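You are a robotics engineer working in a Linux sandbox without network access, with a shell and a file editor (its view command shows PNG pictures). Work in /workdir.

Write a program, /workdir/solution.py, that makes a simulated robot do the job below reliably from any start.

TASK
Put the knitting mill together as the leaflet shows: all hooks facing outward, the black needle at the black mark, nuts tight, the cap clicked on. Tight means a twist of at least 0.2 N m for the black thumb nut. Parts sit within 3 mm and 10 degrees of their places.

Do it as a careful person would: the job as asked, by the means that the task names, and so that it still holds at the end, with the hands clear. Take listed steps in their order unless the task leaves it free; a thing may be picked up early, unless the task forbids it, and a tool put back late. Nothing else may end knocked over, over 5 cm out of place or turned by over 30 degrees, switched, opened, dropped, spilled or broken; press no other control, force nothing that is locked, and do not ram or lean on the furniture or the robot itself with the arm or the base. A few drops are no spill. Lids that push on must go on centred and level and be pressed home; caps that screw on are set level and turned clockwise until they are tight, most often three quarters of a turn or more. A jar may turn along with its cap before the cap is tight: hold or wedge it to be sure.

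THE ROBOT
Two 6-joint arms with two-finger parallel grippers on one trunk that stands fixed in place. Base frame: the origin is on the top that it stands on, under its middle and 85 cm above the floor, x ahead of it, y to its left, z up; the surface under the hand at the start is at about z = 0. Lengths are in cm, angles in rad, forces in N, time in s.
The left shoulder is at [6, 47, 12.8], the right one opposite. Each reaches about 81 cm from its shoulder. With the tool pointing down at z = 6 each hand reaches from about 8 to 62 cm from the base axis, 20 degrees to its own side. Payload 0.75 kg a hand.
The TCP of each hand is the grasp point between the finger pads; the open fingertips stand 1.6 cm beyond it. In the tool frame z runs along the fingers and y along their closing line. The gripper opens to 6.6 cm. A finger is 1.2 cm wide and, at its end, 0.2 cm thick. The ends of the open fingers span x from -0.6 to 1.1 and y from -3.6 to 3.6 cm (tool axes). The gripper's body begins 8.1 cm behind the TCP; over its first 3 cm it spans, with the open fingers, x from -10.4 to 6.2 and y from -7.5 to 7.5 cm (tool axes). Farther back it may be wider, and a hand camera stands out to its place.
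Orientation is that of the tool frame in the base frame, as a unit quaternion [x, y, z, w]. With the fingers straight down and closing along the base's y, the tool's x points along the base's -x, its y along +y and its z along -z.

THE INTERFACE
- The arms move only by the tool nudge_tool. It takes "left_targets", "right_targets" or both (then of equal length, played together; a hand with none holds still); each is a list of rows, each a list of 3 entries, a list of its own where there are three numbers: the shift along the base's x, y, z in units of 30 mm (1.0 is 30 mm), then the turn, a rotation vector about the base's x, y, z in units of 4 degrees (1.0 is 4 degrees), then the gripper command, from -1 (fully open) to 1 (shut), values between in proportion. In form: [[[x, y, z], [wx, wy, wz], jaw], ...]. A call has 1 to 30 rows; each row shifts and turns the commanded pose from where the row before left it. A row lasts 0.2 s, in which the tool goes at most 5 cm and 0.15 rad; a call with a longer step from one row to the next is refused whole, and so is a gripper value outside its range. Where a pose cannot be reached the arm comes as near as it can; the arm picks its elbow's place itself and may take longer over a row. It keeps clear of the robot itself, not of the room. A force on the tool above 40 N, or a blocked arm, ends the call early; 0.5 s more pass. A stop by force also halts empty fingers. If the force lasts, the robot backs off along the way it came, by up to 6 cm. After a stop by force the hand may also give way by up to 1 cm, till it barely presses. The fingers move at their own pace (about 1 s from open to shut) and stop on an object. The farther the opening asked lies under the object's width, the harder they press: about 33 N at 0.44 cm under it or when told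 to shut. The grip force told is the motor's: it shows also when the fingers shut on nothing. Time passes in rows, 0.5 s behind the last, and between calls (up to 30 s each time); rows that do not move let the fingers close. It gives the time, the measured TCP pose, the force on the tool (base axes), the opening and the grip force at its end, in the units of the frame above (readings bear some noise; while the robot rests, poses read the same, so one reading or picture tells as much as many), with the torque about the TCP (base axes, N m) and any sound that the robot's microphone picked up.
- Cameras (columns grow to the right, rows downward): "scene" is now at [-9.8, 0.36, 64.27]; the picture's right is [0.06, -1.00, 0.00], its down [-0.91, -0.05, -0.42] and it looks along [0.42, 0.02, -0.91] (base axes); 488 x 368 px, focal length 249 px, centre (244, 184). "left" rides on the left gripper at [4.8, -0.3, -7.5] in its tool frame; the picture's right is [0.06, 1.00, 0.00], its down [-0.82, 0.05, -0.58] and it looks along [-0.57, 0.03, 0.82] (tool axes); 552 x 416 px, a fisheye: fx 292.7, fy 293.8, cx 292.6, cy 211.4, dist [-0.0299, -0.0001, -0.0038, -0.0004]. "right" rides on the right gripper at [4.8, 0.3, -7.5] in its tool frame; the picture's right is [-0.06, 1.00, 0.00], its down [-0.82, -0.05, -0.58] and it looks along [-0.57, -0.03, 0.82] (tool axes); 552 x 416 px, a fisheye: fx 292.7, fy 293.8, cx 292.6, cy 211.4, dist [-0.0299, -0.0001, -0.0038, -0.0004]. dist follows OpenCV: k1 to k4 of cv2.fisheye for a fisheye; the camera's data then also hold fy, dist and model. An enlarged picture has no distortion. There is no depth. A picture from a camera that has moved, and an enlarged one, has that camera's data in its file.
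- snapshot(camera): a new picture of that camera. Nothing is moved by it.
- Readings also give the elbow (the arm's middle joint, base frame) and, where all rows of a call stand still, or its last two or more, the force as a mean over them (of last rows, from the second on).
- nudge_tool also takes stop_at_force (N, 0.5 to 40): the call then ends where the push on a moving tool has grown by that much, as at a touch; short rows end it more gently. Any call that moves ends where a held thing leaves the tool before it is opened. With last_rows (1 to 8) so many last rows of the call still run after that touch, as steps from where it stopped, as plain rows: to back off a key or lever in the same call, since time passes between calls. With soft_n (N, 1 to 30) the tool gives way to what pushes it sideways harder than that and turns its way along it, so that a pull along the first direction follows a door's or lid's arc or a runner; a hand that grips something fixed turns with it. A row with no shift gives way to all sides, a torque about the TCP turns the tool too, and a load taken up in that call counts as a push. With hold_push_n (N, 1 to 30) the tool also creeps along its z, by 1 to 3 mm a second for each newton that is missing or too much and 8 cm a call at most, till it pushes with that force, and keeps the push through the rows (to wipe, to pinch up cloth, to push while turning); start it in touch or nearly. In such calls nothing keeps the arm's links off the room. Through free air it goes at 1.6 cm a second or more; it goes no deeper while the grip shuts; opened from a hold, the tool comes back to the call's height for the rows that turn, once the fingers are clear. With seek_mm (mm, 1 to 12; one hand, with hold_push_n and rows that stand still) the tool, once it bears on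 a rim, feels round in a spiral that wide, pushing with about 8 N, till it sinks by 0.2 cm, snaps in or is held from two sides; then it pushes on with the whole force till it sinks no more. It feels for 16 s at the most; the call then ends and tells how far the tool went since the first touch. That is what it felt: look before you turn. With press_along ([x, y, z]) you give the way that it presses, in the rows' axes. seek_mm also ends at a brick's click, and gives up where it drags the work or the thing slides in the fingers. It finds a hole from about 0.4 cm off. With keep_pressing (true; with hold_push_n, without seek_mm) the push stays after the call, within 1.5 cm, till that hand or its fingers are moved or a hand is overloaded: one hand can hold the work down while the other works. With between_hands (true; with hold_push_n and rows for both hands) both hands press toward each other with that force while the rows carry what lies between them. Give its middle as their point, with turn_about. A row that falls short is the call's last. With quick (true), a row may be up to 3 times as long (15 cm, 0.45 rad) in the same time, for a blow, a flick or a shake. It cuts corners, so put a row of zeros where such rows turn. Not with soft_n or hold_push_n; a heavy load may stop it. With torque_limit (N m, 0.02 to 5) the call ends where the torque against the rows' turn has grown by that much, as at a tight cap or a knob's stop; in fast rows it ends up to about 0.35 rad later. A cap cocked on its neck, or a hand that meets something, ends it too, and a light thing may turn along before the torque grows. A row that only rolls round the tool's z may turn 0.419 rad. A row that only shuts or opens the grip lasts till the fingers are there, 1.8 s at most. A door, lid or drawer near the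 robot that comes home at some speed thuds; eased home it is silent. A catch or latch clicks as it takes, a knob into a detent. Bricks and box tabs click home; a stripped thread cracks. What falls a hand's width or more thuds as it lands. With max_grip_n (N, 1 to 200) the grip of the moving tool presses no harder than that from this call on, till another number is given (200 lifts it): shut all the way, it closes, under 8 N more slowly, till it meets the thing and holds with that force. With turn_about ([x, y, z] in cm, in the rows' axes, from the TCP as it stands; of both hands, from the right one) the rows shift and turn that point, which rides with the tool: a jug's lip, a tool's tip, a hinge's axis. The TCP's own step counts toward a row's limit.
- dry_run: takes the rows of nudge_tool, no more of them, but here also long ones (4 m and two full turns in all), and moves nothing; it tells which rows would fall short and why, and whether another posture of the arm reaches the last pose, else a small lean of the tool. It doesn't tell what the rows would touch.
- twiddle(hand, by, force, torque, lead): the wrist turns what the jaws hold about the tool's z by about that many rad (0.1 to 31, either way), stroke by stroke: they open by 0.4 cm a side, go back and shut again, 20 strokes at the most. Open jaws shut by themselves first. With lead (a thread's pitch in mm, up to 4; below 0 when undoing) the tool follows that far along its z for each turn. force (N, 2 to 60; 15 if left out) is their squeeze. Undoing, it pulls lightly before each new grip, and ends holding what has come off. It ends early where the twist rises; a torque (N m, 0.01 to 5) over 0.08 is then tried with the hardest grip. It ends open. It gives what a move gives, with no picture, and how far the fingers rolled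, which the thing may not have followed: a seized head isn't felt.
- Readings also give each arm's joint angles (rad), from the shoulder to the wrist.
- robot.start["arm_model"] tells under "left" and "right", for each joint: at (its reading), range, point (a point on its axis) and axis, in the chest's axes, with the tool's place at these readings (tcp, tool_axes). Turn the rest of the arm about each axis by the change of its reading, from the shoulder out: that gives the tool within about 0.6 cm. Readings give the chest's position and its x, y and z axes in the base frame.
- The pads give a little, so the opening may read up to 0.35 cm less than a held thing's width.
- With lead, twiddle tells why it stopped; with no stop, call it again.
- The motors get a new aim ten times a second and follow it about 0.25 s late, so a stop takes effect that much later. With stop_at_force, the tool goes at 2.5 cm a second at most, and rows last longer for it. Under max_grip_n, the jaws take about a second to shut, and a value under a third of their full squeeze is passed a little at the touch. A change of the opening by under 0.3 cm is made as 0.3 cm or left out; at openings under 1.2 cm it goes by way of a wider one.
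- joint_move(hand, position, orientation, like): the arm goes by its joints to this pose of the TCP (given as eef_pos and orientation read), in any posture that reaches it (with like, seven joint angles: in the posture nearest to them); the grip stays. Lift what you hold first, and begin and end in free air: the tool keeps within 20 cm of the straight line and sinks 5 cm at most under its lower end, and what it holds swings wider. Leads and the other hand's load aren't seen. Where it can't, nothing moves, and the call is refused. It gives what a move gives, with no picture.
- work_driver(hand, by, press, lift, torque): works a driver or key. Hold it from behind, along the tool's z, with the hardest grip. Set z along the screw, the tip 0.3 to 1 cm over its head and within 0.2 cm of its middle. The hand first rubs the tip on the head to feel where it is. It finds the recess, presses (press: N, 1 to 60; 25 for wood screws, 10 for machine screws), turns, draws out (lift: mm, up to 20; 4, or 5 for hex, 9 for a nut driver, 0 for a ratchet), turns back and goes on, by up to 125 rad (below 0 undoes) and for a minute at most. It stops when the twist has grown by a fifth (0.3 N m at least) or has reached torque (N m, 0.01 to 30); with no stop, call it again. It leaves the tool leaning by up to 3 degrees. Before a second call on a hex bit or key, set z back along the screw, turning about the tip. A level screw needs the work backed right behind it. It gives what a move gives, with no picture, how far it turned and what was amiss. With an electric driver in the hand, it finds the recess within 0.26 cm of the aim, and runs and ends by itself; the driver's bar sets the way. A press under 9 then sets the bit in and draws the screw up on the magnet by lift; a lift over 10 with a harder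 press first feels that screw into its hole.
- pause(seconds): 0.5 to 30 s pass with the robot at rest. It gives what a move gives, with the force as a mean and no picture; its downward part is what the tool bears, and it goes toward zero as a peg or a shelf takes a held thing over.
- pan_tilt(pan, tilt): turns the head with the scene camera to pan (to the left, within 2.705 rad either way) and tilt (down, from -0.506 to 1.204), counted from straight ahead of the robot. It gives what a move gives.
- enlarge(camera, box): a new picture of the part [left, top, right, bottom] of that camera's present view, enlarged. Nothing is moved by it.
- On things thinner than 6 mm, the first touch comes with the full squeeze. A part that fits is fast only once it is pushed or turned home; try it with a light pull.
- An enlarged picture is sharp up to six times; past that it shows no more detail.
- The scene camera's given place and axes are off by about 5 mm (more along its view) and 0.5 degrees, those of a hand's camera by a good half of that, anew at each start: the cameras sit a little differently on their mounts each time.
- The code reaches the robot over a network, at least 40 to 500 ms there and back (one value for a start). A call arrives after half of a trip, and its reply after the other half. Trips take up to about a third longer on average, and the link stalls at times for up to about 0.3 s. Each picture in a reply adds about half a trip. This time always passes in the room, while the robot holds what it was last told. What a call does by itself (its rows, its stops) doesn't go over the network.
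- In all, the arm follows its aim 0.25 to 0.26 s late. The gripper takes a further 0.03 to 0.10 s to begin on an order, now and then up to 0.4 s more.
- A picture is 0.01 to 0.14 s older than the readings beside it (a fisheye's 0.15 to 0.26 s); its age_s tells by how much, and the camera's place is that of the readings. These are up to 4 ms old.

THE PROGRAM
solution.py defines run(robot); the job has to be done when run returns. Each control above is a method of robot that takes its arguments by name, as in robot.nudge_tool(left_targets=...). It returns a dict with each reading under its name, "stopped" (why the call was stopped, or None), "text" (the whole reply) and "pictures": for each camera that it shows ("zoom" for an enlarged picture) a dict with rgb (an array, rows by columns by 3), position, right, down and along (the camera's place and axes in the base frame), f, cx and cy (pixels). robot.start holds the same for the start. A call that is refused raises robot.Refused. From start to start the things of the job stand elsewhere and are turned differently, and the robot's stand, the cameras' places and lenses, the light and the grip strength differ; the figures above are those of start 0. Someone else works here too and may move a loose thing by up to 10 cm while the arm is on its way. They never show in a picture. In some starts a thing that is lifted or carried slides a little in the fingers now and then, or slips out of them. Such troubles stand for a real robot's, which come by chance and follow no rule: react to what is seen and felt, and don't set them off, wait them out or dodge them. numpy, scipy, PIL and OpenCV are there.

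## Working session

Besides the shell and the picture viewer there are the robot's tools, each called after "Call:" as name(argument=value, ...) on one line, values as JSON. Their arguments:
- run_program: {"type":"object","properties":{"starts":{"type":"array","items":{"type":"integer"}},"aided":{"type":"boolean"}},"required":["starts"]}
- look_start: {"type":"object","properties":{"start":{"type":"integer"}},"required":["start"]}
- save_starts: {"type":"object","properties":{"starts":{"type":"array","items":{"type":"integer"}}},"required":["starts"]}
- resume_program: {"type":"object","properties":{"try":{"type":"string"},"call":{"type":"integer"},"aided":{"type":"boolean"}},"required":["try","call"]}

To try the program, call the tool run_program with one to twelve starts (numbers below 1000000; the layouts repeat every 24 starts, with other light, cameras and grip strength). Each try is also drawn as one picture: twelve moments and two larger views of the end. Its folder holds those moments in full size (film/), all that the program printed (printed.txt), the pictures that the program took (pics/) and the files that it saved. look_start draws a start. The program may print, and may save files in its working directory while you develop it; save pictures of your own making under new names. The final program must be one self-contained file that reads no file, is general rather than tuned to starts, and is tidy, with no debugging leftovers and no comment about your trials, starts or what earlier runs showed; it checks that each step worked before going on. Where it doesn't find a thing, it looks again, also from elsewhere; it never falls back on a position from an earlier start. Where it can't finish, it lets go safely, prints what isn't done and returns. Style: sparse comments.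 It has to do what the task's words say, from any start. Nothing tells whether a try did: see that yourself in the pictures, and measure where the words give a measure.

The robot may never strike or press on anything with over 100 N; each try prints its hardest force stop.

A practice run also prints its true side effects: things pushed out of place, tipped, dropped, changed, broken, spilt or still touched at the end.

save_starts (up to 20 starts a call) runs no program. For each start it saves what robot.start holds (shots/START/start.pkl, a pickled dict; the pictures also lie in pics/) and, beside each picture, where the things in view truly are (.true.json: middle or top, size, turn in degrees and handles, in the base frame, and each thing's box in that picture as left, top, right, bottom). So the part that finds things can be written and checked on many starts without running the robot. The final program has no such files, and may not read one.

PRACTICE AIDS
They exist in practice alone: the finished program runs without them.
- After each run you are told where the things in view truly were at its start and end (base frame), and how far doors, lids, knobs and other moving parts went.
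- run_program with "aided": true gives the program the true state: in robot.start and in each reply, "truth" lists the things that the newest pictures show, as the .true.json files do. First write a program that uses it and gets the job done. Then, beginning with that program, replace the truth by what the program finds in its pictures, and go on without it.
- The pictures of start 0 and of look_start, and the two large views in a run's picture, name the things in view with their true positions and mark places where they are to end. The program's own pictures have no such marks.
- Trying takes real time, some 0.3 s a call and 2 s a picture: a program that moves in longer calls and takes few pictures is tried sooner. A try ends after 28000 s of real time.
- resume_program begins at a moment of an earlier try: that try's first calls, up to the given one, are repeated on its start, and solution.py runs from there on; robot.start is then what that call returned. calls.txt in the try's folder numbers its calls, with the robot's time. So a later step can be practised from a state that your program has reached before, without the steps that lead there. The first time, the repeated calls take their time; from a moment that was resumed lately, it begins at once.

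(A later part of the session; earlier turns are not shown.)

```bash
cd /workdir && ls && wc -l src/*.py && cat final.sh && cat mk.sh
```

```text
exp
final.sh
mk.sh
pics
runs
shots
solution.py
src
start0
tmp
tools
  106 src/a_geom.py
  306 src/b_vision.py
  199 src/c_kit.py
  296 src/d_arm.py
  209 src/e_find.py
  243 src/f_bench.py
  105 src/g_plan.py
  425 src/h_work.py
 1889 total
#!/bin/bash
cd /workdir; cat src/*.py | grep -v '  #D$' | cat -s > tmp/final_raw.py
python3 - <<'P'
import re
s=open('/workdir/tmp/final_raw.py').read()
s=re.sub(r'\n\n(?=(def |class |@functools|# -----))', '\n\n\n', s)
s=re.sub(r'(# -{20,}[^\n]*)\n\n\n', r'\1\n\n', s)
open('/workdir/solution.py','w').write(s.rstrip()+'\n')
P
python3 -c "import ast;ast.parse(open('solution.py').read())"; wc -l solution.py; grep -nE 'say\(|keep\(|LAGLOG|checkpoint|#D' solution.py
#!/bin/bash
cd /workdir; cat src/*.py exp/log.py "$1" > solution.py; python3 -c "import ast;ast.parse(open('solution.py').read())"
```

```bash
cd /workdir && cat src/a_geom.py src/b_vision.py
```

```text
"""Assembles the knitting mill. Lengths are in cm, poses are 4 x 4 matrices."""
import contextlib
import functools
import itertools
import re

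import cv2
import numpy as np
from scipy import ndimage
from scipy.optimize import least_squares
from scipy.spatial import ConvexHull
from scipy.spatial.transform import Rotation

X, Y, Z = np.eye(3)
DEG = np.pi / 180
DOWN = np.diag([-1.0, 1.0, -1.0])


class Trouble(Exception):
    pass


def unit(v):
    return v / (np.linalg.norm(v, axis=-1, keepdims=True) + 1e-12)


def norm(v):
    return float(np.linalg.norm(v))


def wrap(a, period=2 * np.pi):
    return (a + period / 2) % period - period / 2


def rot(w):
    a = norm(w)
    if a < 1e-12:
        return np.eye(3)
    x, y, z = np.asarray(w) / a
    k = np.array([[0, -z, y], [z, 0, -x], [-y, x, 0]])
    return np.eye(3) + np.sin(a) * k + (1 - np.cos(a)) * k @ k


def rotvec(R):
    return Rotation.from_matrix(R).as_rotvec()


def pose(p=(0, 0, 0), R=None):
    T = np.eye(4)
    T[:3, 3] = p
    if R is not None:
        T[:3, :3] = R
    return T


def inv(T):
    return pose(-T[:3, :3].T @ T[:3, 3], T[:3, :3].T)


def put(T, P):
    return np.asarray(P, float) @ T[:3, :3].T + T[:3, 3]


def spin(a):
    return pose(R=rot(Z * a))


def heading(v):
    return float(np.arctan2(v[1], v[0]))


def radial(a):
    return np.stack([np.cos(a), np.sin(a), 0 * a], -1)


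def gap(A, B):
    """Shift and turn, in the outer axes, that lead from pose A to pose B."""
    return np.r_[B[:3, 3] - A[:3, 3], rotvec(B[:3, :3] @ A[:3, :3].T)]


def moved(T, d):
    d = np.r_[d, np.zeros(6 - len(d))]
    return pose(T[:3, 3] + d[:3], rot(d[3:]) @ T[:3, :3])


def raised(T, dz):
    return moved(T, Z * dz)


def at_height(T, z):
    return raised(T, z - T[2, 3])


def level(T):
    return pose([*T[:2, 3], 0], rot(Z * heading(T[:3, 0])))


def tilt(T):
    return float(np.arccos(np.clip(T[2, 2], -1, 1)))


def hand_pose(p, yaw=0.0, lean=0.0):
    """A hand over p, its camera behind it as seen along yaw, its fingers leaning ahead (degrees)."""
    return pose(p, rot(Z * yaw * DEG) @ rot(-Y * lean * DEG) @ DOWN)


# ---------------------------------------------------------------- vision

# hue and its tolerance in degrees, the saturations where the colour begins and is sure, their change with hue
HUES = {"pink": (343, 22, 0.09, 0.15, 0), "red": (0, 14, 0.45, 0.62, 0), "orange": (22, 12, 0.5, 0.62, 0.02),
        "yellow": (48, 17, 0.37, 0.52, -0.02), "green": (108, 34, 0.17, 0.27, 0), "teal": (173, 19, 0.23, 0.36, 0),
        "wood": (32, 12, 0.15, 0.24, 0)}
GREY = np.array([0.93, 1.0, 1.065])  # the board's colour, to which each camera is balanced
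BLOOM = 0.4  # pixels by which the brighter side spreads over an edge, per unit of contrast


def ramp(v, low, high):
    return np.clip((v - low) / (high - low), 0, 1)


def likeness(colour, rgb, around=0.62):
    """How much each pixel looks like the colour, from 0 to 1, amid things as bright as around."""
    h, s, v = np.moveaxis(cv2.cvtColor(rgb.astype(np.float32), cv2.COLOR_RGB2HSV), -1, 0)
    if colour == "white":
        return ramp(v, 0.4, 0.65) * ramp(s, 0.3, 0.16)
    if colour == "black":
        return ramp(v / around, 0.8, 0.56) * ramp(s * v, 0.16, 0.08)
    cool = (rgb[..., 1] - rgb[..., 0]) / (v + 0.03)
    if colour == "blue":
        return ramp(abs(h - 205), 34, 22) * ramp(cool, 0.09, 0.125) * ramp(v, 0.08, 0.18)
    if colour == "bluish":
        return ramp(abs(h - 195), 50, 38) * ramp(cool, 0.045, 0.075) * ramp(v, 0.08, 0.18)
    hue, width, faint, sure, slope = HUES[colour]
    off = wrap(h - hue, 360)
    s = s - slope * off * (ramp(v, 0.95, 0.82) if colour == "orange" else 1)  # overexposed orange turns yellowish
    return ramp(abs(off), 1.3 * width, 0.8 * width) * ramp(s, faint, sure) * ramp(v, 0.08, 0.18)


class View:
    def __init__(self, picture, gain=1.0):
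        self.rgb = np.minimum(np.asarray(picture["rgb"]) / 255 * gain, 1).astype(np.float32)
        axes = np.array([picture["right"], picture["down"], picture["along"]], float).T
        self.T = pose(picture["position"], Rotation.from_matrix(axes).as_matrix())
        self.f = np.array([picture["f"], picture.get("fy", picture["f"])], float)
        self.c = np.array([picture["cx"], picture["cy"]], float) - 0.5
        self.dist = picture["dist"] if picture.get("model") == "fisheye" else None
        self.size = np.array(self.rgb.shape[1::-1])
        self.hands = []

    def stretch(self, angle):
        return 1 + sum(k * angle ** (2 * i + 2) for i, k in enumerate(self.dist))

    def project(self, P):
        Q = put(inv(self.T), P)
        if self.dist is None:
            return Q[..., :2] / np.maximum(Q[..., 2:], 1e-3) * self.f + self.c
        angle = np.minimum(np.arccos(np.clip(unit(Q)[..., 2:], -1, 1)), 1.5)
        return unit(Q[..., :2]) * angle * self.stretch(angle) * self.f + self.c

    def rays(self, uv):
        m = (np.asarray(uv, float) - self.c) / self.f
        if self.dist is None:
            d = np.concatenate([m, np.ones_like(m[..., :1])], -1)
        else:
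            angle = r = np.linalg.norm(m, axis=-1, keepdims=True)
            for _ in range(6):
                angle = r / self.stretch(angle)
            d = np.concatenate([unit(m) * np.sin(angle), np.cos(angle)], -1)
        return unit(d @ self.T[:3, :3].T)

    def on_plane(self, uv, z):
        d = self.rays(uv)
        return self.T[:3, 3] + d * (z - self.T[2, 3]) / np.minimum(d[..., 2:], -1e-3)

    def shows(self, uv, margin=3):
        inside = ((uv > margin) & (uv < self.size - 1 - margin)).all(-1)
        if self.dist is not None:
            inside &= np.linalg.norm((uv - self.c) / self.f, axis=-1) < 0.93
        return inside

    def box(self, P, zoom):
        """The part of the picture that holds the points, for an enlargement by zoom at most."""
        uv = self.project(np.atleast_2d(P))
        half = np.clip(0.6 * np.ptp(uv, axis=0).max() + 6, self.size / zoom / 2, self.size / 2)
        middle = np.clip((uv.min(0) + uv.max(0)) / 2, half, self.size - half)
        return np.r_[middle - half, middle + half].round().astype(int).tolist()

    def clear(self, P, things):
        """Which points are in the picture and not hidden."""
        rays = P - self.T[:3, 3]
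        depth = cast(self.hands + things, self.T[:3, 3], unit(rays))[0]
        return self.shows(self.project(P)) & (depth > np.linalg.norm(rays, axis=1) - 0.1)

    def scale(self, P):
        """Pixels to the cm at a point."""
        return self.f[0] / norm(P - self.T[:3, 3])

    def mask(self, colour):
        rgb = cv2.GaussianBlur(self.rgb, (0, 0), 0.7)
        if colour == "white":
            return ramp(rgb.min(2) / np.percentile(rgb.min(2), 99.5), 0.74, 0.88) * likeness(colour, rgb)
        if colour != "black":
            return likeness(colour, rgb)
        grey = ramp(np.ptp(rgb, axis=2) / (rgb.max(2) + 0.02), 0.36, 0.26) * (rgb.min(2) < 0.8)
        reach = 2.5 * self.f[0] / self.T[2, 3]
        weight = grey * rgb.max(2) ** 2 + 1e-3
        around = ndimage.uniform_filter(weight * rgb.max(2), 2 * reach) / ndimage.uniform_filter(weight, 2 * reach)
        return likeness(colour, rgb, np.maximum(around, 0.3))

    def sample(self, uv):
        uv = uv.astype(np.float32)
        return cv2.remap(self.rgb, uv[..., 0], uv[..., 1], cv2.INTER_CUBIC,
                         borderMode=cv2.BORDER_REPLICATE).clip(0, 1)


class Solid:
    """A convex body less some convex holes, with points strewn along its edges."""

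    def __init__(self, corners, colour, holes=(), step=0.15, traced=True):
        self.corners = corners = np.asarray(corners, float)
        self.colour, self.holes, self.traced = colour, holes, traced
        hull = ConvexHull(corners)
        self.planes = np.unique(hull.equations.round(5), axis=0)
        self.middle = (corners.min(0) + corners.max(0)) / 2
        self.radius = np.linalg.norm(corners - self.middle, axis=1).max()
        rows = []
        for i, others in enumerate(hull.neighbors):
            for k, j in enumerate(others):
                n, m = hull.equations[i, :3], hull.equations[j, :3]
                if j > i and n @ m < 0.9999:
                    a, b = corners[np.delete(hull.simplices[i], k)]
                    count = max(1, round(norm(b - a) / step))
                    rows += [(a + (b - a) * (t + 0.5) / count, (b - a) / count, n, m)
                             for t in range(count)]
        self.edges = np.array(rows)
        rims = [h.edges[abs(self.depth(h.edges[:, 0])) < 2e-3] for h in holes if h.traced]
        self.rims = np.concatenate(rims) if rims else self.edges[:0]

    def depth(self, P):
        return -(P @ self.planes[:, :3].T + self.planes[:, 3]).max(-1)

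    def inset(self, P):
        """How far points lie within the outline, seen from above."""
        sides = self.planes[abs(self.planes[:, 2]) < 0.01]
        return -(P @ sides[:, :3].T + sides[:, 3]).max(-1)

    def span(self, eye, rays):
        slope = rays @ self.planes[:, :3].T
        slope[abs(slope) < 1e-9] = 1e-9
        t = -(self.planes[:, :3] @ eye + self.planes[:, 3]) / slope
        return np.where(slope < 0, t, -1e9).max(1), np.where(slope > 0, t, 1e9).min(1)

    def hit(self, eye, rays):
        enter, leave = self.span(eye, rays)
        colours = np.full(len(rays), self.colour, object)
        for hole in self.holes:
            a, b = hole.span(eye, rays)
            through = (a < enter + 0.01) & (b > enter) & (b > a)
            enter = np.where(through, b, enter)
            colours[through] = hole.colour
        return np.where((enter < leave - 0.01) & (enter > 0), enter, np.inf), colours

    def outline(self, eye, creases=False):
        to_eye = eye - self.edges[:, 0]
        front = (self.edges[:, 2:] * to_eye[:, None]).sum(-1) > 0
        sharp = creases & front[:, 0] & ((self.edges[:, 2] * self.edges[:, 3]).sum(1) < 0.8)
        return np.concatenate([self.edges[sharp | (front[:, 0] != front[:, 1])], self.rims])[:, :2]


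def cast(things, eye, rays):
    """Distance and colour of what each ray meets first among (solids, pose) pairs."""
    depth = np.full(len(rays), np.inf)
    colours = np.full(len(rays), "", object)
    for solids, T in things:
        e, d = put(inv(T), eye), rays @ T[:3, :3]
        for solid in solids:
            v = solid.middle - e
            near = np.flatnonzero(v @ v - (d @ v) ** 2 < solid.radius ** 2)
            if len(near):
                t, c = solid.hit(e, d[near])
                first = t < depth[near]
                depth[near[first]], colours[near[first]] = t[first], c[first]
    return depth, colours


def contour(view, shape, T, others):
    """Outline points of the shape that the view should show, with the colours beside them."""
    eye = view.T[:3, 3]
    parts = [(s.outline(put(inv(T), eye)), s.colour) for s in shape if s.traced]
    edges = np.concatenate([e for e, _ in parts])
    own = np.concatenate([np.full(len(e), c, object) for e, c in parts])
    P, run = put(T, edges[:, 0]), edges[:, 1] @ T[:3, :3].T
    uv = view.project(P)
    length = np.linalg.norm(view.project(P + run) - uv, axis=1)
    keep = view.shows(uv) & (np.diff(np.floor(np.cumsum(length) / 2.5), prepend=0) > 0)
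    local, P, run, own = edges[keep, 0], P[keep], run[keep], own[keep]
    distance = np.linalg.norm(P - eye, axis=1)
    ray = unit(P - eye)
    side = unit(np.cross(ray, run)) * 1.3 / view.f[0]
    depth, colours = cast([(shape, T)] + list(others), eye,
                          unit(np.concatenate([ray, ray + side, ray - side])))
    (_, plus, minus), depth = colours.reshape(3, -1), depth.reshape(3, -1)
    keep = (depth[0] > distance - 0.12) & ((plus == own) != (minus == own))
    keep &= np.where(plus == own, depth[2], depth[1]) > distance - 0.5
    side[plus == own] *= -1
    uv = view.project(P)
    tangent = unit(view.project(P + 0.1 * run) - uv)
    normal = tangent[:, ::-1] * [1, -1]
    normal *= np.sign(((view.project(P + side * distance[:, None]) - uv) * normal).sum(1))[:, None]
    beyond = np.where(plus == own, minus, plus)
    return local[keep], uv[keep], normal[keep], own[keep], beyond[keep]


def find_edges(view, uv, normal, own, beyond, reach):
    """The best colour edge along each normal: its offset in pixels, weight and contrast."""
    steps = np.arange(-reach - 2.5, reach + 2.6, 0.5)
    line = uv[:, None] + normal[:, None] * steps[:, None]
    aside = normal[:, None, ::-1] * [1, -1]
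    rgb = sum(view.sample(line + k * aside) for k in (-0.8, 0, 0.8)) / 3
    slope = np.linalg.norm(ndimage.gaussian_filter1d(rgb, 1.3, 1, order=1), axis=2)
    like = np.zeros(slope.shape)
    for colour in set(own):
        like[own == colour] = likeness(colour, rgb[own == colour], rgb[own == colour].max((1, 2))[:, None] + 0.01)
    dark = beyond == "hole"
    light = rgb[dark].mean(2)
    like[dark] = ramp(light / (light.max(1, keepdims=True) + 1e-3), 0.45, 0.9)
    behind = np.zeros(slope.shape)
    for colour in set(beyond) & set(HUES):
        rows = (beyond == colour) & np.isin(own, ("blue", "black"))
        if rows.any():
            behind[rows] = -likeness(colour, rgb[rows])
    cool = ramp((rgb[..., 2] - rgb[..., 0]) / (rgb.max(2) + 0.03), 0, 0.16) * ((own == "blue") & (beyond != ""))[:, None]
    fall = np.max([np.maximum(a[:, 1:-9] - a[:, 9:-1], a[:, 3:-7] - a[:, 7:-3]) for a in (like, behind, cool)], 0)
    left, mid, right = slope[:, 4:-6], slope[:, 5:-5], slope[:, 6:-4]
    weight = ramp(fall, 0.1, 0.5) * ramp(mid, 0.008, 0.03) * ((mid >= left) & (mid > right))
    best = (weight * np.sqrt(mid) * np.exp(-(steps[5:-5] / reach) ** 2)).argmax(1)
    light = np.log(rgb.mean(2) + 0.05)
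    a, b, c, w, contrast = (v[np.arange(len(uv)), best]
                            for v in (left, mid, right, weight, light[:, 1:-9] - light[:, 9:-1]))
    return steps[5:-5][best] + 0.25 * (a - c) / np.minimum(a - 2 * b + c, -1e-6), w, contrast


def align(view, shape, T, others, reach=0.3):
    """The level shift that lays a shape's edges on the strongest in a view, and how far it stands out."""
    edges = np.concatenate([s.outline(put(inv(T), view.T[:3, 3]), True) for s in shape])
    P, run = put(T, edges[:, 0]), edges[:, 1] @ T[:3, :3].T
    clear = view.clear(P, [(shape, T)] + others)
    if clear.mean() < 0.25:
        return np.zeros(3), 0.0
    P, run, width = P[clear], run[clear], 0.025 * view.scale(P[0])
    normal = unit(view.project(P + 0.1 * run) - view.project(P))[:, ::-1] * [width, -width]
    steps = np.arange(-reach, reach + 0.01, 0.02)
    shifts = np.array([(x, y, 0) for x in steps for y in steps])
    uv = view.project(P + shifts[:, None])
    light = np.log(cv2.GaussianBlur(view.rgb, (0, 0), width) + 0.1)
    a, b = (cv2.remap(light, *np.moveaxis(np.float32(uv + k * normal), -1, 0), cv2.INTER_LINEAR) for k in (1, -1))
    score = np.sqrt(np.linalg.norm(a - b, axis=2)).mean(1)
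    best = (score * np.exp(-(shifts ** 2).sum(1) / (1.4 * reach) ** 2)).argmax()
    return shifts[best], float(score[best] / np.median(score))


def spread(shift, turn, axes=None, pivot=(0, 0, 0)):
    """Information matrix of a pose known to these cm and degrees along the axes, at a point off its origin."""
    sigma = np.r_[np.ones(3) * shift, np.ones(3) * turn * DEG]
    B = np.kron(np.eye(2), np.eye(3) if axes is None else axes[:3, :3])
    lever = np.eye(6)
    lever[:3, 3:] = np.cross(np.eye(3), pivot).T
    return lever.T @ B @ np.diag(sigma ** -2.0) @ B.T @ lever


class Fit:
    """The pose that lays a shape's outline on the edges in some views."""

    def __init__(self, views, shape, guess, prior, others=(), reaches=(7, 4, 2.5, 2), start=None):
        self.T = guess if start is None else start
        self.info, self.share, self.count, self.bloom = np.zeros((6, 6)), 0.0, 0.0, BLOOM
        for reach in reaches:
            found = []
            for view in views:
                local, uv, normal, own, beyond = contour(view, shape, self.T, view.hands + list(others))
                if len(uv):
                    offset, weight, contrast = find_edges(view, uv, normal, own, beyond, reach)
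                    found.append((view, local, uv + normal * offset[:, None], normal, weight, contrast))
            if not found:
                return
            self.settle(found, guess, prior, reach)
        self.found = found

    def settle(self, found, guess, prior, reach):
        weight, contrast = (np.concatenate([f[k] for f in found]) for k in (4, 5))
        for scale in np.maximum(reach * np.array([1.0, 0.6, 0.4, 0.3]), 0.7):
            J, miss = [], []
            for view, local, target, normal, _, _ in found:
                P = put(self.T, local)
                uv = view.project(P)
                g = np.stack([((view.project(P + 1e-3 * e) - uv) * normal).sum(1) for e in (X, Y, Z)], 1)
                J.append(1e3 * np.c_[g, np.cross(P - self.T[:3, 3], g)])
                miss.append(((target - uv) * normal).sum(1))
            J, miss = np.c_[np.concatenate(J), contrast], np.concatenate(miss) - self.bloom * contrast
            w = weight / (1 + (miss / scale) ** 2) ** 2
            trust = w / (0.6 + 0.12 * reach) ** 2
            H = J.T @ (J * trust[:, None])
            H[6, 6] += 25
            self.info = H[:6, :6] - np.outer(H[6, :6], H[6, :6]) / H[6, 6]
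            H[:6, :6] += prior
            pull = J.T @ (miss * trust) + np.r_[prior @ gap(self.T, guess), 25 * (BLOOM - self.bloom)]
            step = np.linalg.solve(H, pull)
            self.T, self.bloom = moved(self.T, step[:6]), self.bloom + step[6]
        self.count = float(w.sum())
        self.share = self.count / len(w)
```

```bash
cd /workdir && cat src/c_kit.py src/d_arm.py
```

```text
# ---------------------------------------------------------------- the kit's shapes

def prism(outline, low, high):
    return np.array([[x, y, z] for z in (low, high) for x, y in outline])


def box(x, y, z):
    return np.array([[a, b, c] for a in x for b in y for c in z], float)


def disc(radius, low, high, sides=32, at=(0, 0)):
    return prism(radius * radial(np.arange(sides) * 2 * np.pi / sides)[:, :2] + at, low, high)


def rounded(x, y, radius):
    a = np.linspace(0, np.pi / 2, 6)
    return [(cx + sx * radius * (np.cos(t) - 1), cy + sy * radius * (np.sin(t) - 1))
            for cx, sx in zip(x, (-1, 1)) for cy, sy in zip(y, (-1, 1)) for t in a]


def hole(corners, colour="hole", traced=True, step=0.15):
    return Solid(corners, colour, step=step, traced=traced)


@functools.lru_cache(64)
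def fingers(width):
    wedge = np.r_[box((-0.12, 0.88), (-0.02, 0.15), [1.5]), box((-1.9, 1.9), (0.49, 2.33), [-3.5])]
    root = np.r_[box((-1.9, 2.0), (0.49, 3.6), [-3.5]), box((-2.9, 3.7), (0.8, 4.0), [-6.3])]
    return [Solid((corners + Y * width / 2) * [1, side, 1], "black", step=step, traced=corners is wedge)
            for corners, step in ((wedge, 0.12), (root, 9)) for side in (-1, 1)]


OPEN = 6.6
PALM = [Solid(corners, "black", step=9, traced=False) for corners in (  # rail, bracket and camera
    box((-3.7, 4.1), (-7.9, 7.9), (-13, -7.7)), box((-11.2, 4.1), (-3.3, 3.3), (-17, -8.1)),
    box((2.5, 7.0), (-2.0, 2.0), (-10.5, -7.0)))]


def station(radius, degrees, z):
    return pose(radius * radial(degrees * DEG) + z * Z, rot(Z * degrees * DEG))


BOARD, DECK, TOP = 0.9, 2.25, 7.1
SLOTS = [station(4.8, 30 * k, TOP) for k in range(12)]
MARKED = 6
MARK = box((-5.6, -5.4), (-0.15, 0.15), [TOP])
STUDS = [station(9.8, -60, 6.1), station(9.8, 120, 6.1)]
SHAFT = station(9.28, 230, 7.6)
SOCKET = station(8.8, 35, 4.5)
FRAME = pose([1.75, 9.93, 2.9])
MILL = [
    Solid(disc(5.78, DECK, TOP, 48), "white", step=0.2, holes=[
        hole(disc(3.7, DECK, TOP, 48), "white"),
        *(hole(put(T, box((-0.45, 0.45), (-0.35, 0.35), (-3, 0))), traced=k != MARKED, step=0.1)
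          for k, T in enumerate(SLOTS))]),
    Solid(prism(rounded((-8.71, 8.71), (-12.13, 12.13), 1.96), 1.0, DECK), "pink", step=0.2),
    Solid(put(SOCKET, disc(1.18, -2.3, 0)), "pink", [hole(put(SOCKET, box((-0.55, 0.55), (-0.55, 0.55), (-2, 0))))]),
    *(Solid(put(T, disc(0.28, -3.8, -0.1, 8)), "steel", traced=False) for T in (*STUDS, SHAFT)),
    *(Solid(box(x, (-0.35, 0.35), (TOP - 0.5, TOP + 0.02)), "black", traced=False) for x in ((-5.85, -5.3), (-4.3, -3.68))),
]
DRUM_TOP = np.concatenate([disc(radius, TOP, TOP, 48)[:48] for radius in (3.7, 4.2, 4.7, 5.2)])
STUD_END = [Solid(np.r_[disc(0.3, -0.9, -0.08, 24), disc(0.22, -0.08, 0, 24)], "steel", step=0.04)]
SHAFT_END = [Solid(np.r_[disc(0.4, -1, -0.15, 24), disc(0.25, -0.15, 0, 24)], "steel", step=0.04)]
FRAME_BARS = [Solid(box((-1.35, 1.35), (-1.95, 1.95), (-0.65, 0)), "pink", step=0.1,
                    holes=[hole(box((-1.1, 1.1), (-1.7, 1.7), (-0.65, 0)), step=0.1)])]
SOCKET_TOP = [Solid(disc(1.18, -1, 0), "pink", [hole(box((-0.55, 0.55), (-0.55, 0.55), (-2, 0)), step=0.04)])]


def needle(colour):
    profiles = ([(-0.4, 0.3), (0.4, 0.3), (0.4, 5), (0, 5.6), (-0.4, 5.6)],
                [(-0.4, 5.6), (0, 5.6), (0, 6.62), (-0.4, 6.62)],
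                [(-0.4, 6.62), (0.9, 6.62), (0.6, 7.1), (-0.1, 7.1)],
                [(0.55, 6.62), (0.9, 6.62), (0.9, 5.93), (0.7, 5.93)])
    pieces = [prism(p, -0.3, 0.3)[:, [0, 2, 1]] for p in profiles]
    pieces[0] = np.r_[pieces[0], box((-0.25, 0.25), (-0.15, 0.15), [0])]
    return [Solid(corners, colour, step=0.06) for corners in pieces]


def ring(colour, outer, height):
    return Solid(disc(outer, 0, height, 48), colour, [hole(disc(5.9, 0, height, 48), colour)])


LUG = [(6.5, -1.27), (10.27, -1.27), (11.1, -0.54), (11.1, 0.54), (10.27, 1.27), (6.5, 1.27)]
GEAR_RING = [ring("yellow", 6.88, 1.4)]
CLAMP_RING = [ring("teal", 6.9, 1)] + [
    Solid(prism(LUG, 0, 1) * [s, 1, 1], "teal", [hole(disc(0.39, 0, 1, 16, (9.8 * s, 0)), step=0.06)]) for s in (-1, 1)]
NUT = [Solid(disc(1.34, 0.45, 1.5, 12), "black", [hole(disc(0.34, 0.5, 1.5, 16), step=0.05)], step=0.06),
       Solid(disc(0.6, 0, 0.45, 8), "black", traced=False)]
BLUE_NEEDLE, BLACK_NEEDLE = needle("blue"), needle("black")
RACK_HOLES = np.arange(-9, 9.1, 3.6)
RACK = [Solid(box((-1.3, 1.3), (-10.4, 10.4), (0, 2)), "wood", step=0.1,
              holes=[hole(box((-0.45, 0.45), (y - 0.35, y + 0.35), (0.1, 2)), step=0.1) for y in RACK_HOLES])]
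BLOCK = [Solid(box((-1.3, 1.3), (-1.3, 1.3), (0, 2)), "wood", step=0.1)]
WHEEL = [Solid(np.r_[disc(2.7, 3.47, 4.37), disc(2.62, 4.37, 4.45)], "white",
               [hole(disc(0.46, 3.47, 4.45, 16), step=0.06)], step=0.1),
         Solid(disc(2.15, 0, 1.3), "white", step=0.1), Solid(disc(0.9, 1.3, 3.47, 12), "white", traced=False),
         Solid(np.r_[disc(0.55, 4.45, 6.37, 16, (2.1, 0)), disc(0.38, 6.37, 6.57, 16, (2.1, 0))], "pink", step=0.08)]
CAP = [Solid(np.r_[disc(0.85, 0, 1.2, 24), disc(0.5, 1.2, 1.5, 24)], "red", step=0.05)]
COUNTER = [Solid(np.r_[box((-1.6, 1.6), (-1, 1), (0.2, 2.2)), box((-1.4, 1.4), (-0.8, 0.8), [0])], "orange", step=0.08),
           Solid(box((-1.2, 1.2), (-0.6, 0.6), (2.195, 2.215)), "white", step=0.08)]
GUIDE = [Solid(corners, "green", step=0.07) for corners in (
    np.r_[box((-0.5, 0.5), (-0.5, 0.5), (0.3, 8.5)), box((-0.35, 0.35), (-0.35, 0.35), [0])],
    box((0.5, 2.07), (-0.45, 0.45), (7.7, 8.5)), disc(0.63, 7.7, 8.5, 24, (2.07, 0)))]


class Grasp:
    """The hand's pose in a part's frame: the pads meet at centre, and the fingertips go deep beyond it.

    A grasp with play meets the faces askew, so that the part may stay that much wider in it.
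    """

    def __init__(self, centre, width, yaw, deep, pitch=0, spare=1.4, pad=0.38, cost=0.0, play=0.0, roll=0):
        self.centre, self.width, self.play = np.array(centre, float), width, play
        self.opening = min(OPEN, width + play + spare)
        self.T = pose(centre, rot(X * roll * DEG)) @ hand_pose(0 * Z, yaw, pitch) @ pose([-pad, 0, deep - 1.5])
        self.cost = cost + 0.5 * (1.4 - spare)


class Part:
    """A kind of loose part: its looks, how it may be held and how it may lie.

    It looks the same after a turn by period degrees, and fits its hole again after a turn by key degrees.
    """

    def __init__(self, name, shape, colours, period, grasps, lying=(), key=360):
        self.name, self.shape, self.colours, self.period, self.grasps = name, shape, colours.split(), period, grasps
        self.corners = np.concatenate([s.corners for s in shape])
        self.middle = (self.corners.min(0) + self.corners.max(0)) / 2
        self.radius = np.linalg.norm(self.corners - self.middle, axis=1).max()
        self.turns, self.keys = ([spin(a * DEG) for a in range(0, 360, step)] for step in (period or 20, key))
        rolls = [pose(R=rot(w * 90 * DEG)) for w in (0 * Z, *lying)]
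        self.rests = [raised(T, BOARD - put(T, self.corners)[:, 2].min()) for T in rolls]

    def yaws(self, T):
        """The degrees of turn about the upright within which the part at that pose looks different."""
        return self.period if abs(T[2, 2]) > 0.9 else 360


def side_grasps(heights, width, thickness):
    """Grasps across a lying bar, leaning so that it can be stood up afterwards."""
    return [Grasp((0, 0, z), width, yaw, (thickness / 2 - short - 0.5 * np.sin(lean * DEG)) / np.cos(lean * DEG),
                  side * (90 - lean), spare, cost=0.1 * i + 0.02 * abs(lean - 40) + 6 * (short - 0.08))
            for i, z in enumerate(heights) for yaw in (90, -90) for side in (1, -1)
            for lean in (0, 20, 30, 40, 50) for spare, short in ((1.4, 0.08), (0.8, 0.08), (0.8, 0.3), (0.45, 0.2))]


NEEDLE_GRASPS = [Grasp((0.08, 0, 5.9), 0.6, 180, 0.6), Grasp((-0.1, 0, 5.9), 0.6, 0, 0.6, cost=1.5),
                 *side_grasps((4.4,), 0.8, 0.7)]
YELLOW = Part("yellow gear ring", GEAR_RING, "yellow", 0, [Grasp((6.45, 0, 1.05), 1.05, yaw, 0.3) for yaw in (90, -90)])
TEAL = Part("teal clamp ring", CLAMP_RING, "teal", 180,
            [Grasp((8, 0, 0.55), 2.54, 180, 0.35), Grasp((8.2, 0, 0.55), 2.54, 0, 0.35, cost=1.5)])
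THUMB_NUT = Part("black thumb nut", NUT, "black", 30,
                 [Grasp((0, 0, 1.0), 2.65, 15, 0.55, spare=spare, pad=0) for spare in (1.4, 0.8)])
BLACK = Part("black needle", BLACK_NEEDLE, "black", 360, NEEDLE_GRASPS, (X, -X), 180)
BLUE = Part("blue needle", BLUE_NEEDLE, "blue", 360, NEEDLE_GRASPS, (X, -X), 180)
CRANK = Part("white crank wheel", WHEEL, "white pink", 360,
             [Grasp((0, 0, 3.92), 5.4, yaw, 0.4, pad=0.3, cost=0.3 * (1 - np.cos(yaw * DEG)) * (abs(yaw) > 120))
              for yaw in range(-180, 180, 15)])
RED = Part("red cap", CAP, "red", 0,
           [Grasp((0, 0, 0.7), 1.7, 90, 0.4, pitch, spare, 0.3, cost=1.5 * (pitch != 0))
            for pitch in (0, -20, 20, -40, 40, -50, 50, -90, 90) for spare in (1.4, 0.8)], (X, -X))
PRESS = Grasp((0, 0, 1.5), 0, 0, 0).T  # the shut fingertips on the cap
ORANGE = Part("orange row counter", COUNTER, "orange", 180,
              [Grasp((0, 0, 1.55), width, yaw, 0.45, pitch, cost=0.02 * abs(pitch) + 0.1 * width)
               for yaw, width in ((0, 2.0), (90, 3.2)) for pitch in range(-45, 46, 15)]
              + [Grasp((0, 0, 1.55), width, yaw + side * skew, 0.45, -30, cost=2 + 0.05 * skew, play=0.03 * skew)
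                 for yaw, width, skew in ((0, 2.0, 15), (0, 2.0, 30), (90, 3.2, 15)) for side in (1, -1)])
GREEN = Part("green yarn guide", GUIDE, "green", 360,
             [Grasp((0, 0, 7.4), 1.0, yaw, 0.6, pitch, cost=0.02 * abs(pitch) + 0.5 * (yaw == 180))
              for yaw, pitch in ((0, 0), (0, 15), (0, -12), (180, 15), (180, 30))]
             + [Grasp((2.0, 0, 8.1), 0.8, yaw, 0.45, cost=0.5, roll=roll) for yaw in (0, 180) for roll in (90, -90)]
             + side_grasps((4.8, 5.6, 4.0), 1.0, 1.0), (X, -X), 90)


class Seat:
    """Where a part ends, in the mill's frame.

    The part first touches at entry above that and is let go at release. The hand's
    camera sees the landmark, a (shape, pose) pair, with the part held at lookout above the entry.
    """

    def __init__(self, part, T, entry, release=0.0, landmark=None, lookout=1.3, cost=0.0):
        self.part, self.T, self.entry, self.release, self.cost = part, T, entry, release, cost
        self.landmark, self.lookout = landmark, lookout


SEATS = [
    Seat(YELLOW, pose([0, 0, DECK]), TOP - DECK, TOP - DECK - 0.55),
    Seat(TEAL, station(0, 120, 3.9), TOP - 3.9),
    *(Seat(THUMB_NUT, at_height(T, 4.9), 1.15, 0.55, (STUD_END, T), 4.2) for T in STUDS),
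    Seat(BLACK, at_height(SLOTS[MARKED], 4.6), 2.5, lookout=5.0),
    *(Seat(BLUE, at_height(T, 4.6), 2.5, lookout=3.3) for T in SLOTS[MARKED + 1:] + SLOTS[:MARKED]),
    Seat(CRANK, pose(at_height(SHAFT, DECK)[:3, 3], rot(-Z * 90 * DEG)), 7.6 - DECK),
    Seat(RED, at_height(SHAFT, 6.7), 0.9, 0.3, (SHAFT_END, SHAFT), 3.2),
    Seat(ORANGE, at_height(FRAME, DECK) @ spin(90 * DEG), 2.9 - DECK, 0.0, (FRAME_BARS, FRAME), 3.5),
    Seat(GREEN, at_height(SOCKET, 2.5) @ spin(np.pi), 2.0, 0.0, (SOCKET_TOP, SOCKET), 3.5),
]


# ---------------------------------------------------------------- the arms

FRICTION = np.array([2.5, 14, 4, 3, 3.5, 3]) * 1e-3  # rad by which a moving joint trails its command
GIVE = np.array([1, 4, 1, 0, 0, 0]) * 1e-3  # rad by which it trails for each N m
USUAL_LOAD = np.array([0, 5, 3, 0, 0, 0])


class Arm:
    """One arm, moved in true poses.

    It learns two things as it works: how far the joints, the shoulder and the
    camera truly lie from their readings, and how far the joints trail their commands.
    """

    def __init__(self, robot, side, sounds):
        self.robot, self.side, self.sounds = robot, side, sounds
        start = robot.start
        model = start["arm_model"][side]
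        chest = np.subtract(start[side + "_eef_pos"], model["tcp"])
        self.joints = [i for i, axis in enumerate(model["axis"]) if any(axis)]
        self.axes = unit(np.array(model["axis"])[self.joints])
        self.points = np.array(model["point"])[self.joints] + chest
        self.zero = np.array(model["at"])[self.joints]
        self.limits = np.array(model["range"])[self.joints] + [0.04, -0.04]
        self.limits[[2, 4], 0] = 0.42, 0.25  # clear of the stretched elbow and the straight wrist
        self.tip = pose(model["tcp"] + chest, Rotation.from_matrix(np.transpose(model["tool_axes"])).as_matrix())
        self.sign, self.spin = np.sign(self.points[0, 1]), np.sign(self.axes[5] @ self.tip[:3, 2])
        self.note(start)
        self.whole, self.gain = View(start["pictures"][side]), np.ones(3)
        self.lens = inv(self.tip) @ self.whole.T
        self.jaw, self.drag = OPEN, [0.05]  # drag: the torques read while the wrist turned freely
        # joint offsets, give under load, shoulder's place, camera's shift and turn
        self.errors = np.zeros(21)
        self.error_prior = np.diag(np.r_[np.full(6, 3 * DEG), np.array([1, 1, 2, 8, 4, 1]) * 1e-3,
                                         0.8, 0.8, 0.25, np.full(3, 0.3), np.full(3, 0.4 * DEG)] ** -2.0)
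        self.sightings = []
        # command's offset, sag under load, friction, friction under load, local rest
        self.lag = np.r_[np.zeros(12), FRICTION, np.zeros(12)]
        self.lag_cov = np.diag(np.r_[np.zeros(6), np.array([0, 1.5, 3, 6, 6, 0]) * 1e-3, FRICTION / 2,
                                     np.array([0, 1.5, 1.5, 0, 0, 0]) * 1e-3, np.full(6, 3e-3)] ** 2)
        self.anchor()

    def note(self, reply):
        """Takes the joint angles that agree best with all of the rounded readings."""
        self.reply, self.width = reply, reply[self.side + "_grip_width"]
        self.sounds += re.findall("snap|pop", str(reply.get("heard")))
        told = pose(reply[self.side + "_eef_pos"], Rotation.from_quat(reply[self.side + "_orientation"]).as_matrix())
        q = (np.array(reply[self.side + "_joint angles"])[self.joints] / DEG).round(1) * DEG
        T, J, _ = self.chain(q)
        info = spread(0.015, 0.05)
        self.q = q + np.linalg.solve(J.T @ info @ J + np.eye(6) / (0.03 * DEG) ** 2, J.T @ info @ gap(T, told))

    def anchor(self, doubt=1.0):
        """Starts the record of the command anew, after a call that has moved it on its own."""
        self.command, self.aim = self.chain(self.q)[0], self.q
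        self.lag[:6] = self.lag_cov[:6] = self.lag_cov[:, :6] = 0
        self.lag_cov[:6, :6] = np.linalg.inv(spread(0.6 * doubt, 0.7 * doubt))
        LAGLOG.append((self.side, "anchor", self.q, self.reply["text"][-300:]))  #D

    def chain(self, q):
        """The tool's pose, its Jacobian and a rough gravity torque at each joint."""
        T, axes, points = np.eye(4), [], []
        for axis, point, angle in zip(self.axes, self.points, q - self.zero):
            axes.append(T[:3, :3] @ axis)
            points.append(put(T, point))
            R = rot(axis * angle)
            T = T @ pose(point - R @ point, R)
        T, axes, points = T @ self.tip, np.array(axes), np.array(points)
        mass = np.array([0, 0, 0.7, 0.6, 0.3, 0.8])
        lever = np.array([mass[j:] @ (points[j:] - points[j]) for j in range(6)])
        load = (np.cross(lever, -0.1 * Z) * axes).sum(1)
        return T, np.r_[np.cross(axes, T[:3, 3] - points).T, axes.T], load

    def solve(self, T, q):
        for _ in range(40):
            now, J, _ = self.chain(q)
            step = np.linalg.lstsq(J, gap(now, T), rcond=None)[0]
            q = q + step / max(1, abs(step).max() / 0.4)
            if abs(step).max() < 1e-4:
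                return q
        return None

    def bent(self, q):
        return q + self.errors[:6] + self.errors[6:12] * (self.chain(q)[2] - USUAL_LOAD)

    def true(self, q=None):
        return moved(self.chain(self.bent(self.q if q is None else q))[0], self.errors[12:15])

    def mount(self):
        return moved(self.lens, self.errors[15:])

    def angles(self, T, near=None):
        """The readings at which the tool truly is at T, or None if that is out of reach."""
        if near is None:
            across = T[:2, 3] - self.points[0, :2]
            waist = heading(across) * self.axes[0, 2]
            near = np.array([waist, 0, 1.5, 0, 1.6, 0])
            turned = self.chain(near)[0]
            near[5] = heading(turned[:3, :3].T @ T[:3, 0]) * (self.chain(near)[1][3:, 5] @ turned[:3, 2])
        goal = self.solve(moved(T, -self.errors[12:15]), near)
        if goal is None:
            return None
        q = 2 * goal - self.bent(goal)
        q = wrap(q + goal - self.bent(q))
        return q if (q > self.limits[:, 0]).all() and (q < self.limits[:, 1]).all() else None

    def reaches(self, *poses):
        return all(self.angles(T) is not None for T in poses)

    def aloft(self, T, z):
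        """The pose at that height, leaning outward as far as the wrist needs it to."""
        T = at_height(T, z)
        axis = unit(np.cross(T[:3, 3] - self.points[0], Z))
        for lean in range(0, 50, 5):
            leaning = moved(T, np.r_[0, 0, 0, axis * lean * DEG])
            if self.reaches(leaning):
                return leaning
        return None

    def meets_robot(self, *targets):
        """Whether the robot's shoulder or post is in the way to the last target, or close to it."""
        qs = self.path(targets, 3)
        shoulder, post = (unit((p - targets[-1][:3, 3]) * [1, 1, 0]) for p in (self.points[0], 0))
        qs = [qs[i] for i in np.linspace(0, len(qs) - 1, 16).round().astype(int)[1:]]
        poses = [self.command] + [self.chain(q + self.trail(q, np.zeros(6)) @ self.lag)[0] for q in qs]
        rows = [self.row(gap(a, b)) for a, b in zip(poses, poses[1:])]
        rows += [self.row(np.r_[shift, 0, 0, 0]) for shift in (shoulder, 0.6 * post - shoulder)]
        return "fall short" in self.robot.dry_run(**{self.side + "_targets": rows})["text"]

    def trail(self, q, way):
        T, J, load = self.chain(q)
        offset = np.linalg.inv(J)
        return np.c_[offset[:, :3], offset[:, 3:] @ T[:3, :3], np.diag(load), np.diag(way),
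                     np.diag(way * (abs(load) - 5)), np.eye(6)]

    def path(self, targets, speed):
        qs, T0 = [self.q], self.true()
        for T1 in targets:
            q0, q1 = qs[-1], self.angles(T1)
            if q1 is None:
                raise Trouble(f"the {self.side} hand cannot reach {T1[:3, 3].round(1)}")
            turn = abs(q1 - q0)
            count = int(max(norm(gap(T0, T1)[:3]) / speed, (turn[5] + turn[0]) / 0.1 if turn[5] > 0.3 else 0,
                            norm(gap(T0, T1)[3:]) / 0.1, turn[:5].max() / 0.13)) + 1
            for s in np.arange(1, count + 1) / count:
                blend = q0 + s * (q1 - q0)
                T = pose(T0[:3, 3] + s * (T1[:3, 3] - T0[:3, 3]), self.true(blend)[:3, :3])
                q = self.angles(T, blend)
                qs.append(blend if q is None else q)
            T0 = T1
        return qs

    def row(self, d=np.zeros(6)):
        return [(d[:3] / 3).tolist(), (d[3:] / (4 * DEG)).tolist(), float(np.clip(1 - 2 * self.jaw / OPEN, -1, 1))]

    def send(self, rows, **options):
        for i in range(0, len(rows), 30):
            try:
                self.note(self.robot.nudge_tool(**{self.side + "_targets": rows[i:i + 30]}, **options))
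            except self.robot.Refused as refusal:
                self.anchor()
                raise Trouble(f"a move was refused: {refusal}") from refusal
            self.reply.get("heard") and say("   HEARD", self.reply["heard"])  #D
            if self.reply["stopped"] or "as far as" in self.reply["text"]:
                self.anchor(0.3 if "now the measured" in self.reply["text"] else 1)
                return False
        return True

    def go(self, *targets, speed=3.0, free=True, still=1, push=0.0):
        """Moves along straight lines, pushing down with push N; tells whether the call ran through."""
        qs = self.path(targets, speed)
        centre = self.trail(self.q, np.zeros(6)) @ self.lag
        band = self.trail(self.q, np.ones(6)) @ self.lag - centre
        way = np.clip((self.aim - self.q - centre) / np.maximum(band, 1e-3), -1, 1)
        rows, edge, driven = [], self.q, np.zeros(6, bool)
        for q in qs[1:]:
            going = abs(q - edge) > 5e-4
            way, edge, driven = np.where(going, np.sign(q - edge), way), np.where(going, q, edge), driven | going
            self.aim = q + self.trail(q, way) @ self.lag - GIVE * self.chain(q)[1][2] * push / 100
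            T = self.chain(self.aim)[0]
            d = gap(self.command, T)
            parts = int(max(norm(d[:3]) / 4.9, norm(d[3:]) / 0.148)) + 1
            rows += [self.row(d / parts)] * parts
            self.command = T
        before = self.q
        LAGLOG.append((self.side, self.q, qs, self.aim, way, driven, free))  #D
        if not self.send(rows + [self.row()] * still):
            return False
        LAGLOG[-1] += (self.q,)  #D
        if free:
            self.learn_lag(self.trail(self.q, way)[driven], (self.aim - self.q)[driven], norm(self.q[:5] - before[:5]))
        return True

    def fly(self, *targets):
        if not self.go(*targets, still=3):
            raise Trouble(f"the {self.side} arm was stopped on its way: {self.reply['stopped']}")

    def learn_lag(self, H, seen, travel):
        self.lag_cov[24:, 24:] += np.eye(6) * (0.5e-3 ** 2 + 4e-3 ** 2 * min(travel, 1))
        gain = self.lag_cov @ H.T @ np.linalg.inv(H @ self.lag_cov @ H.T + np.eye(len(H)) * 1.6e-3 ** 2)
        self.lag = self.lag + gain @ (seen - H @ self.lag)
        self.lag_cov = self.lag_cov - gain @ H @ self.lag_cov

    def sink(self, T, start, within, points=((0, 0, 1.2),), tries=5):
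        """Comes down to T from start above it, correcting until the tool's points are in line."""
        for height in [start] + [0.0] * tries:
            sunk = min(0.0, self.true()[2, 3] - 0.05 - T[2, 3] - height)
            if not self.go(raised(T, height + max(sunk, -0.2 - height)), speed=1.0, still=2):
                raise Trouble(f"the {self.side} hand met something on its way down")
            miss = put(self.true(), points) - put(T, points)
            say("    sink", height, (miss * 10).round(1).tolist(), rel(T, self.true())[3:])  #D
            if height == 0 and np.linalg.norm(miss[:, :2], axis=1).max() < within and abs(miss[:, 2].mean()) < 0.25:
                return True
        return False

    def ease(self):
        """Takes the command back to where friction alone holds the arm."""
        self.aim = self.q + self.trail(self.q, np.zeros(6)) @ self.lag
        T = self.chain(self.aim)[0]
        d, self.command = gap(self.command, T), T
        self.send([self.row(d / 2)] * 2)

    def roll(self, angle, step=0.4, still=0, **options):
        """Turns the last joint alone, clockwise as seen from the wrist; tells whether the call ran through."""
        count = int(abs(angle) / step) + 1
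        axis = self.command[:3, :3] @ rot(-self.lag[3:6]) @ Z
        d = np.r_[0, 0, 0, axis * angle / count]
        self.command = moved(self.command, d * count)
        self.aim = self.aim + np.eye(6)[5] * angle * self.spin
        return self.send([self.row(d)] * count + [self.row()] * still, **options)

    def grip(self, width, force=None):
        self.jaw = width
        self.send([self.row()], **({} if force is None else {"max_grip_n": force}))
        return self.width

    def look(self, around=None, zoom=4.0):
        """A picture from the hand's camera, enlarged about some points if they leave room for that."""
        self.whole.T = self.true() @ self.mount()
        box = None if around is None else self.whole.box(around, zoom)
        if box is None or box[2] - box[0] > 0.75 * self.whole.size[0]:
            view = View(self.robot.snapshot(camera=self.side)["pictures"][self.side], self.gain)
        else:
            view = View(self.robot.enlarge(camera=self.side, box=box)["pictures"]["zoom"], self.gain)
        view.q, view.fingers = self.q, fingers(self.width)
        return self.place(view)

    def place(self, view):
        view.tool = self.true(view.q)
        view.T = view.tool @ self.mount()
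        view.hands = [(view.fingers, view.tool)]
        return view

    def see_fingers(self, *views):
        """Learns from the fingers' outline where the camera sits on the hand."""
        view = views[0]
        for v in views:
            v.hands = []
        fit = Fit(views, view.fingers, view.tool, spread(0.4, 0.4), reaches=(24, 16, 9, 5, 3, 2))
        if fit.share > 0.35:
            turn = np.kron(np.eye(2), view.tool[:3, :3])
            cov = np.linalg.inv(turn.T @ fit.info @ turn + spread(5, 20)) + np.linalg.inv(spread(0.03, 0.2))
            self.sightings.append((None, inv(view.T) @ fit.T, np.linalg.inv(cov), np.eye(4)))
            self.refit()
        for v in views:
            self.place(v)
        return fit

    def calibrate(self, view, fit, mill):
        """Takes in where a picture showed the mill."""
        lever = np.eye(6)
        lever[:3, 3:] = np.cross(np.eye(3), fit.T[:3, 3] - view.T[:3, 3]).T
        cov = np.linalg.inv(fit.info + spread(5, 20)) + lever @ np.linalg.inv(spread(0.02, 0.06)) @ lever.T
        self.sightings.append((view.q, inv(view.T) @ fit.T, np.linalg.inv(cov), mill))
        self.refit()
        self.place(view)

    def refit(self):
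        for _ in range(3):
            H, pull = self.error_prior.copy(), -self.error_prior @ self.errors
            for q, seen, info, place in self.sightings:
                tool, J = np.eye(4), np.zeros((6, 15))
                if q is not None:
                    tool, joints = self.true(q), self.chain(self.bent(q))[1]
                eye = tool @ self.mount()
                there, R = eye @ seen, tool[:3, :3]
                if q is not None:
                    joints[:3] += np.cross(joints[3:].T, there[:3, 3] - tool[:3, 3]).T
                    J = np.c_[joints, joints * (self.chain(q)[2] - USUAL_LOAD), np.eye(6, 3)]
                J = np.c_[J, np.r_[R, 0 * R], np.r_[np.cross(R.T, there[:3, 3] - eye[:3, 3]).T, R]]
                miss = gap(there, place)
                info = info / (1 + miss @ info @ miss / 30)
                H, pull = H + J.T @ info @ J, pull + J.T @ info @ miss
            self.errors = self.errors + np.linalg.solve(H, pull)
```

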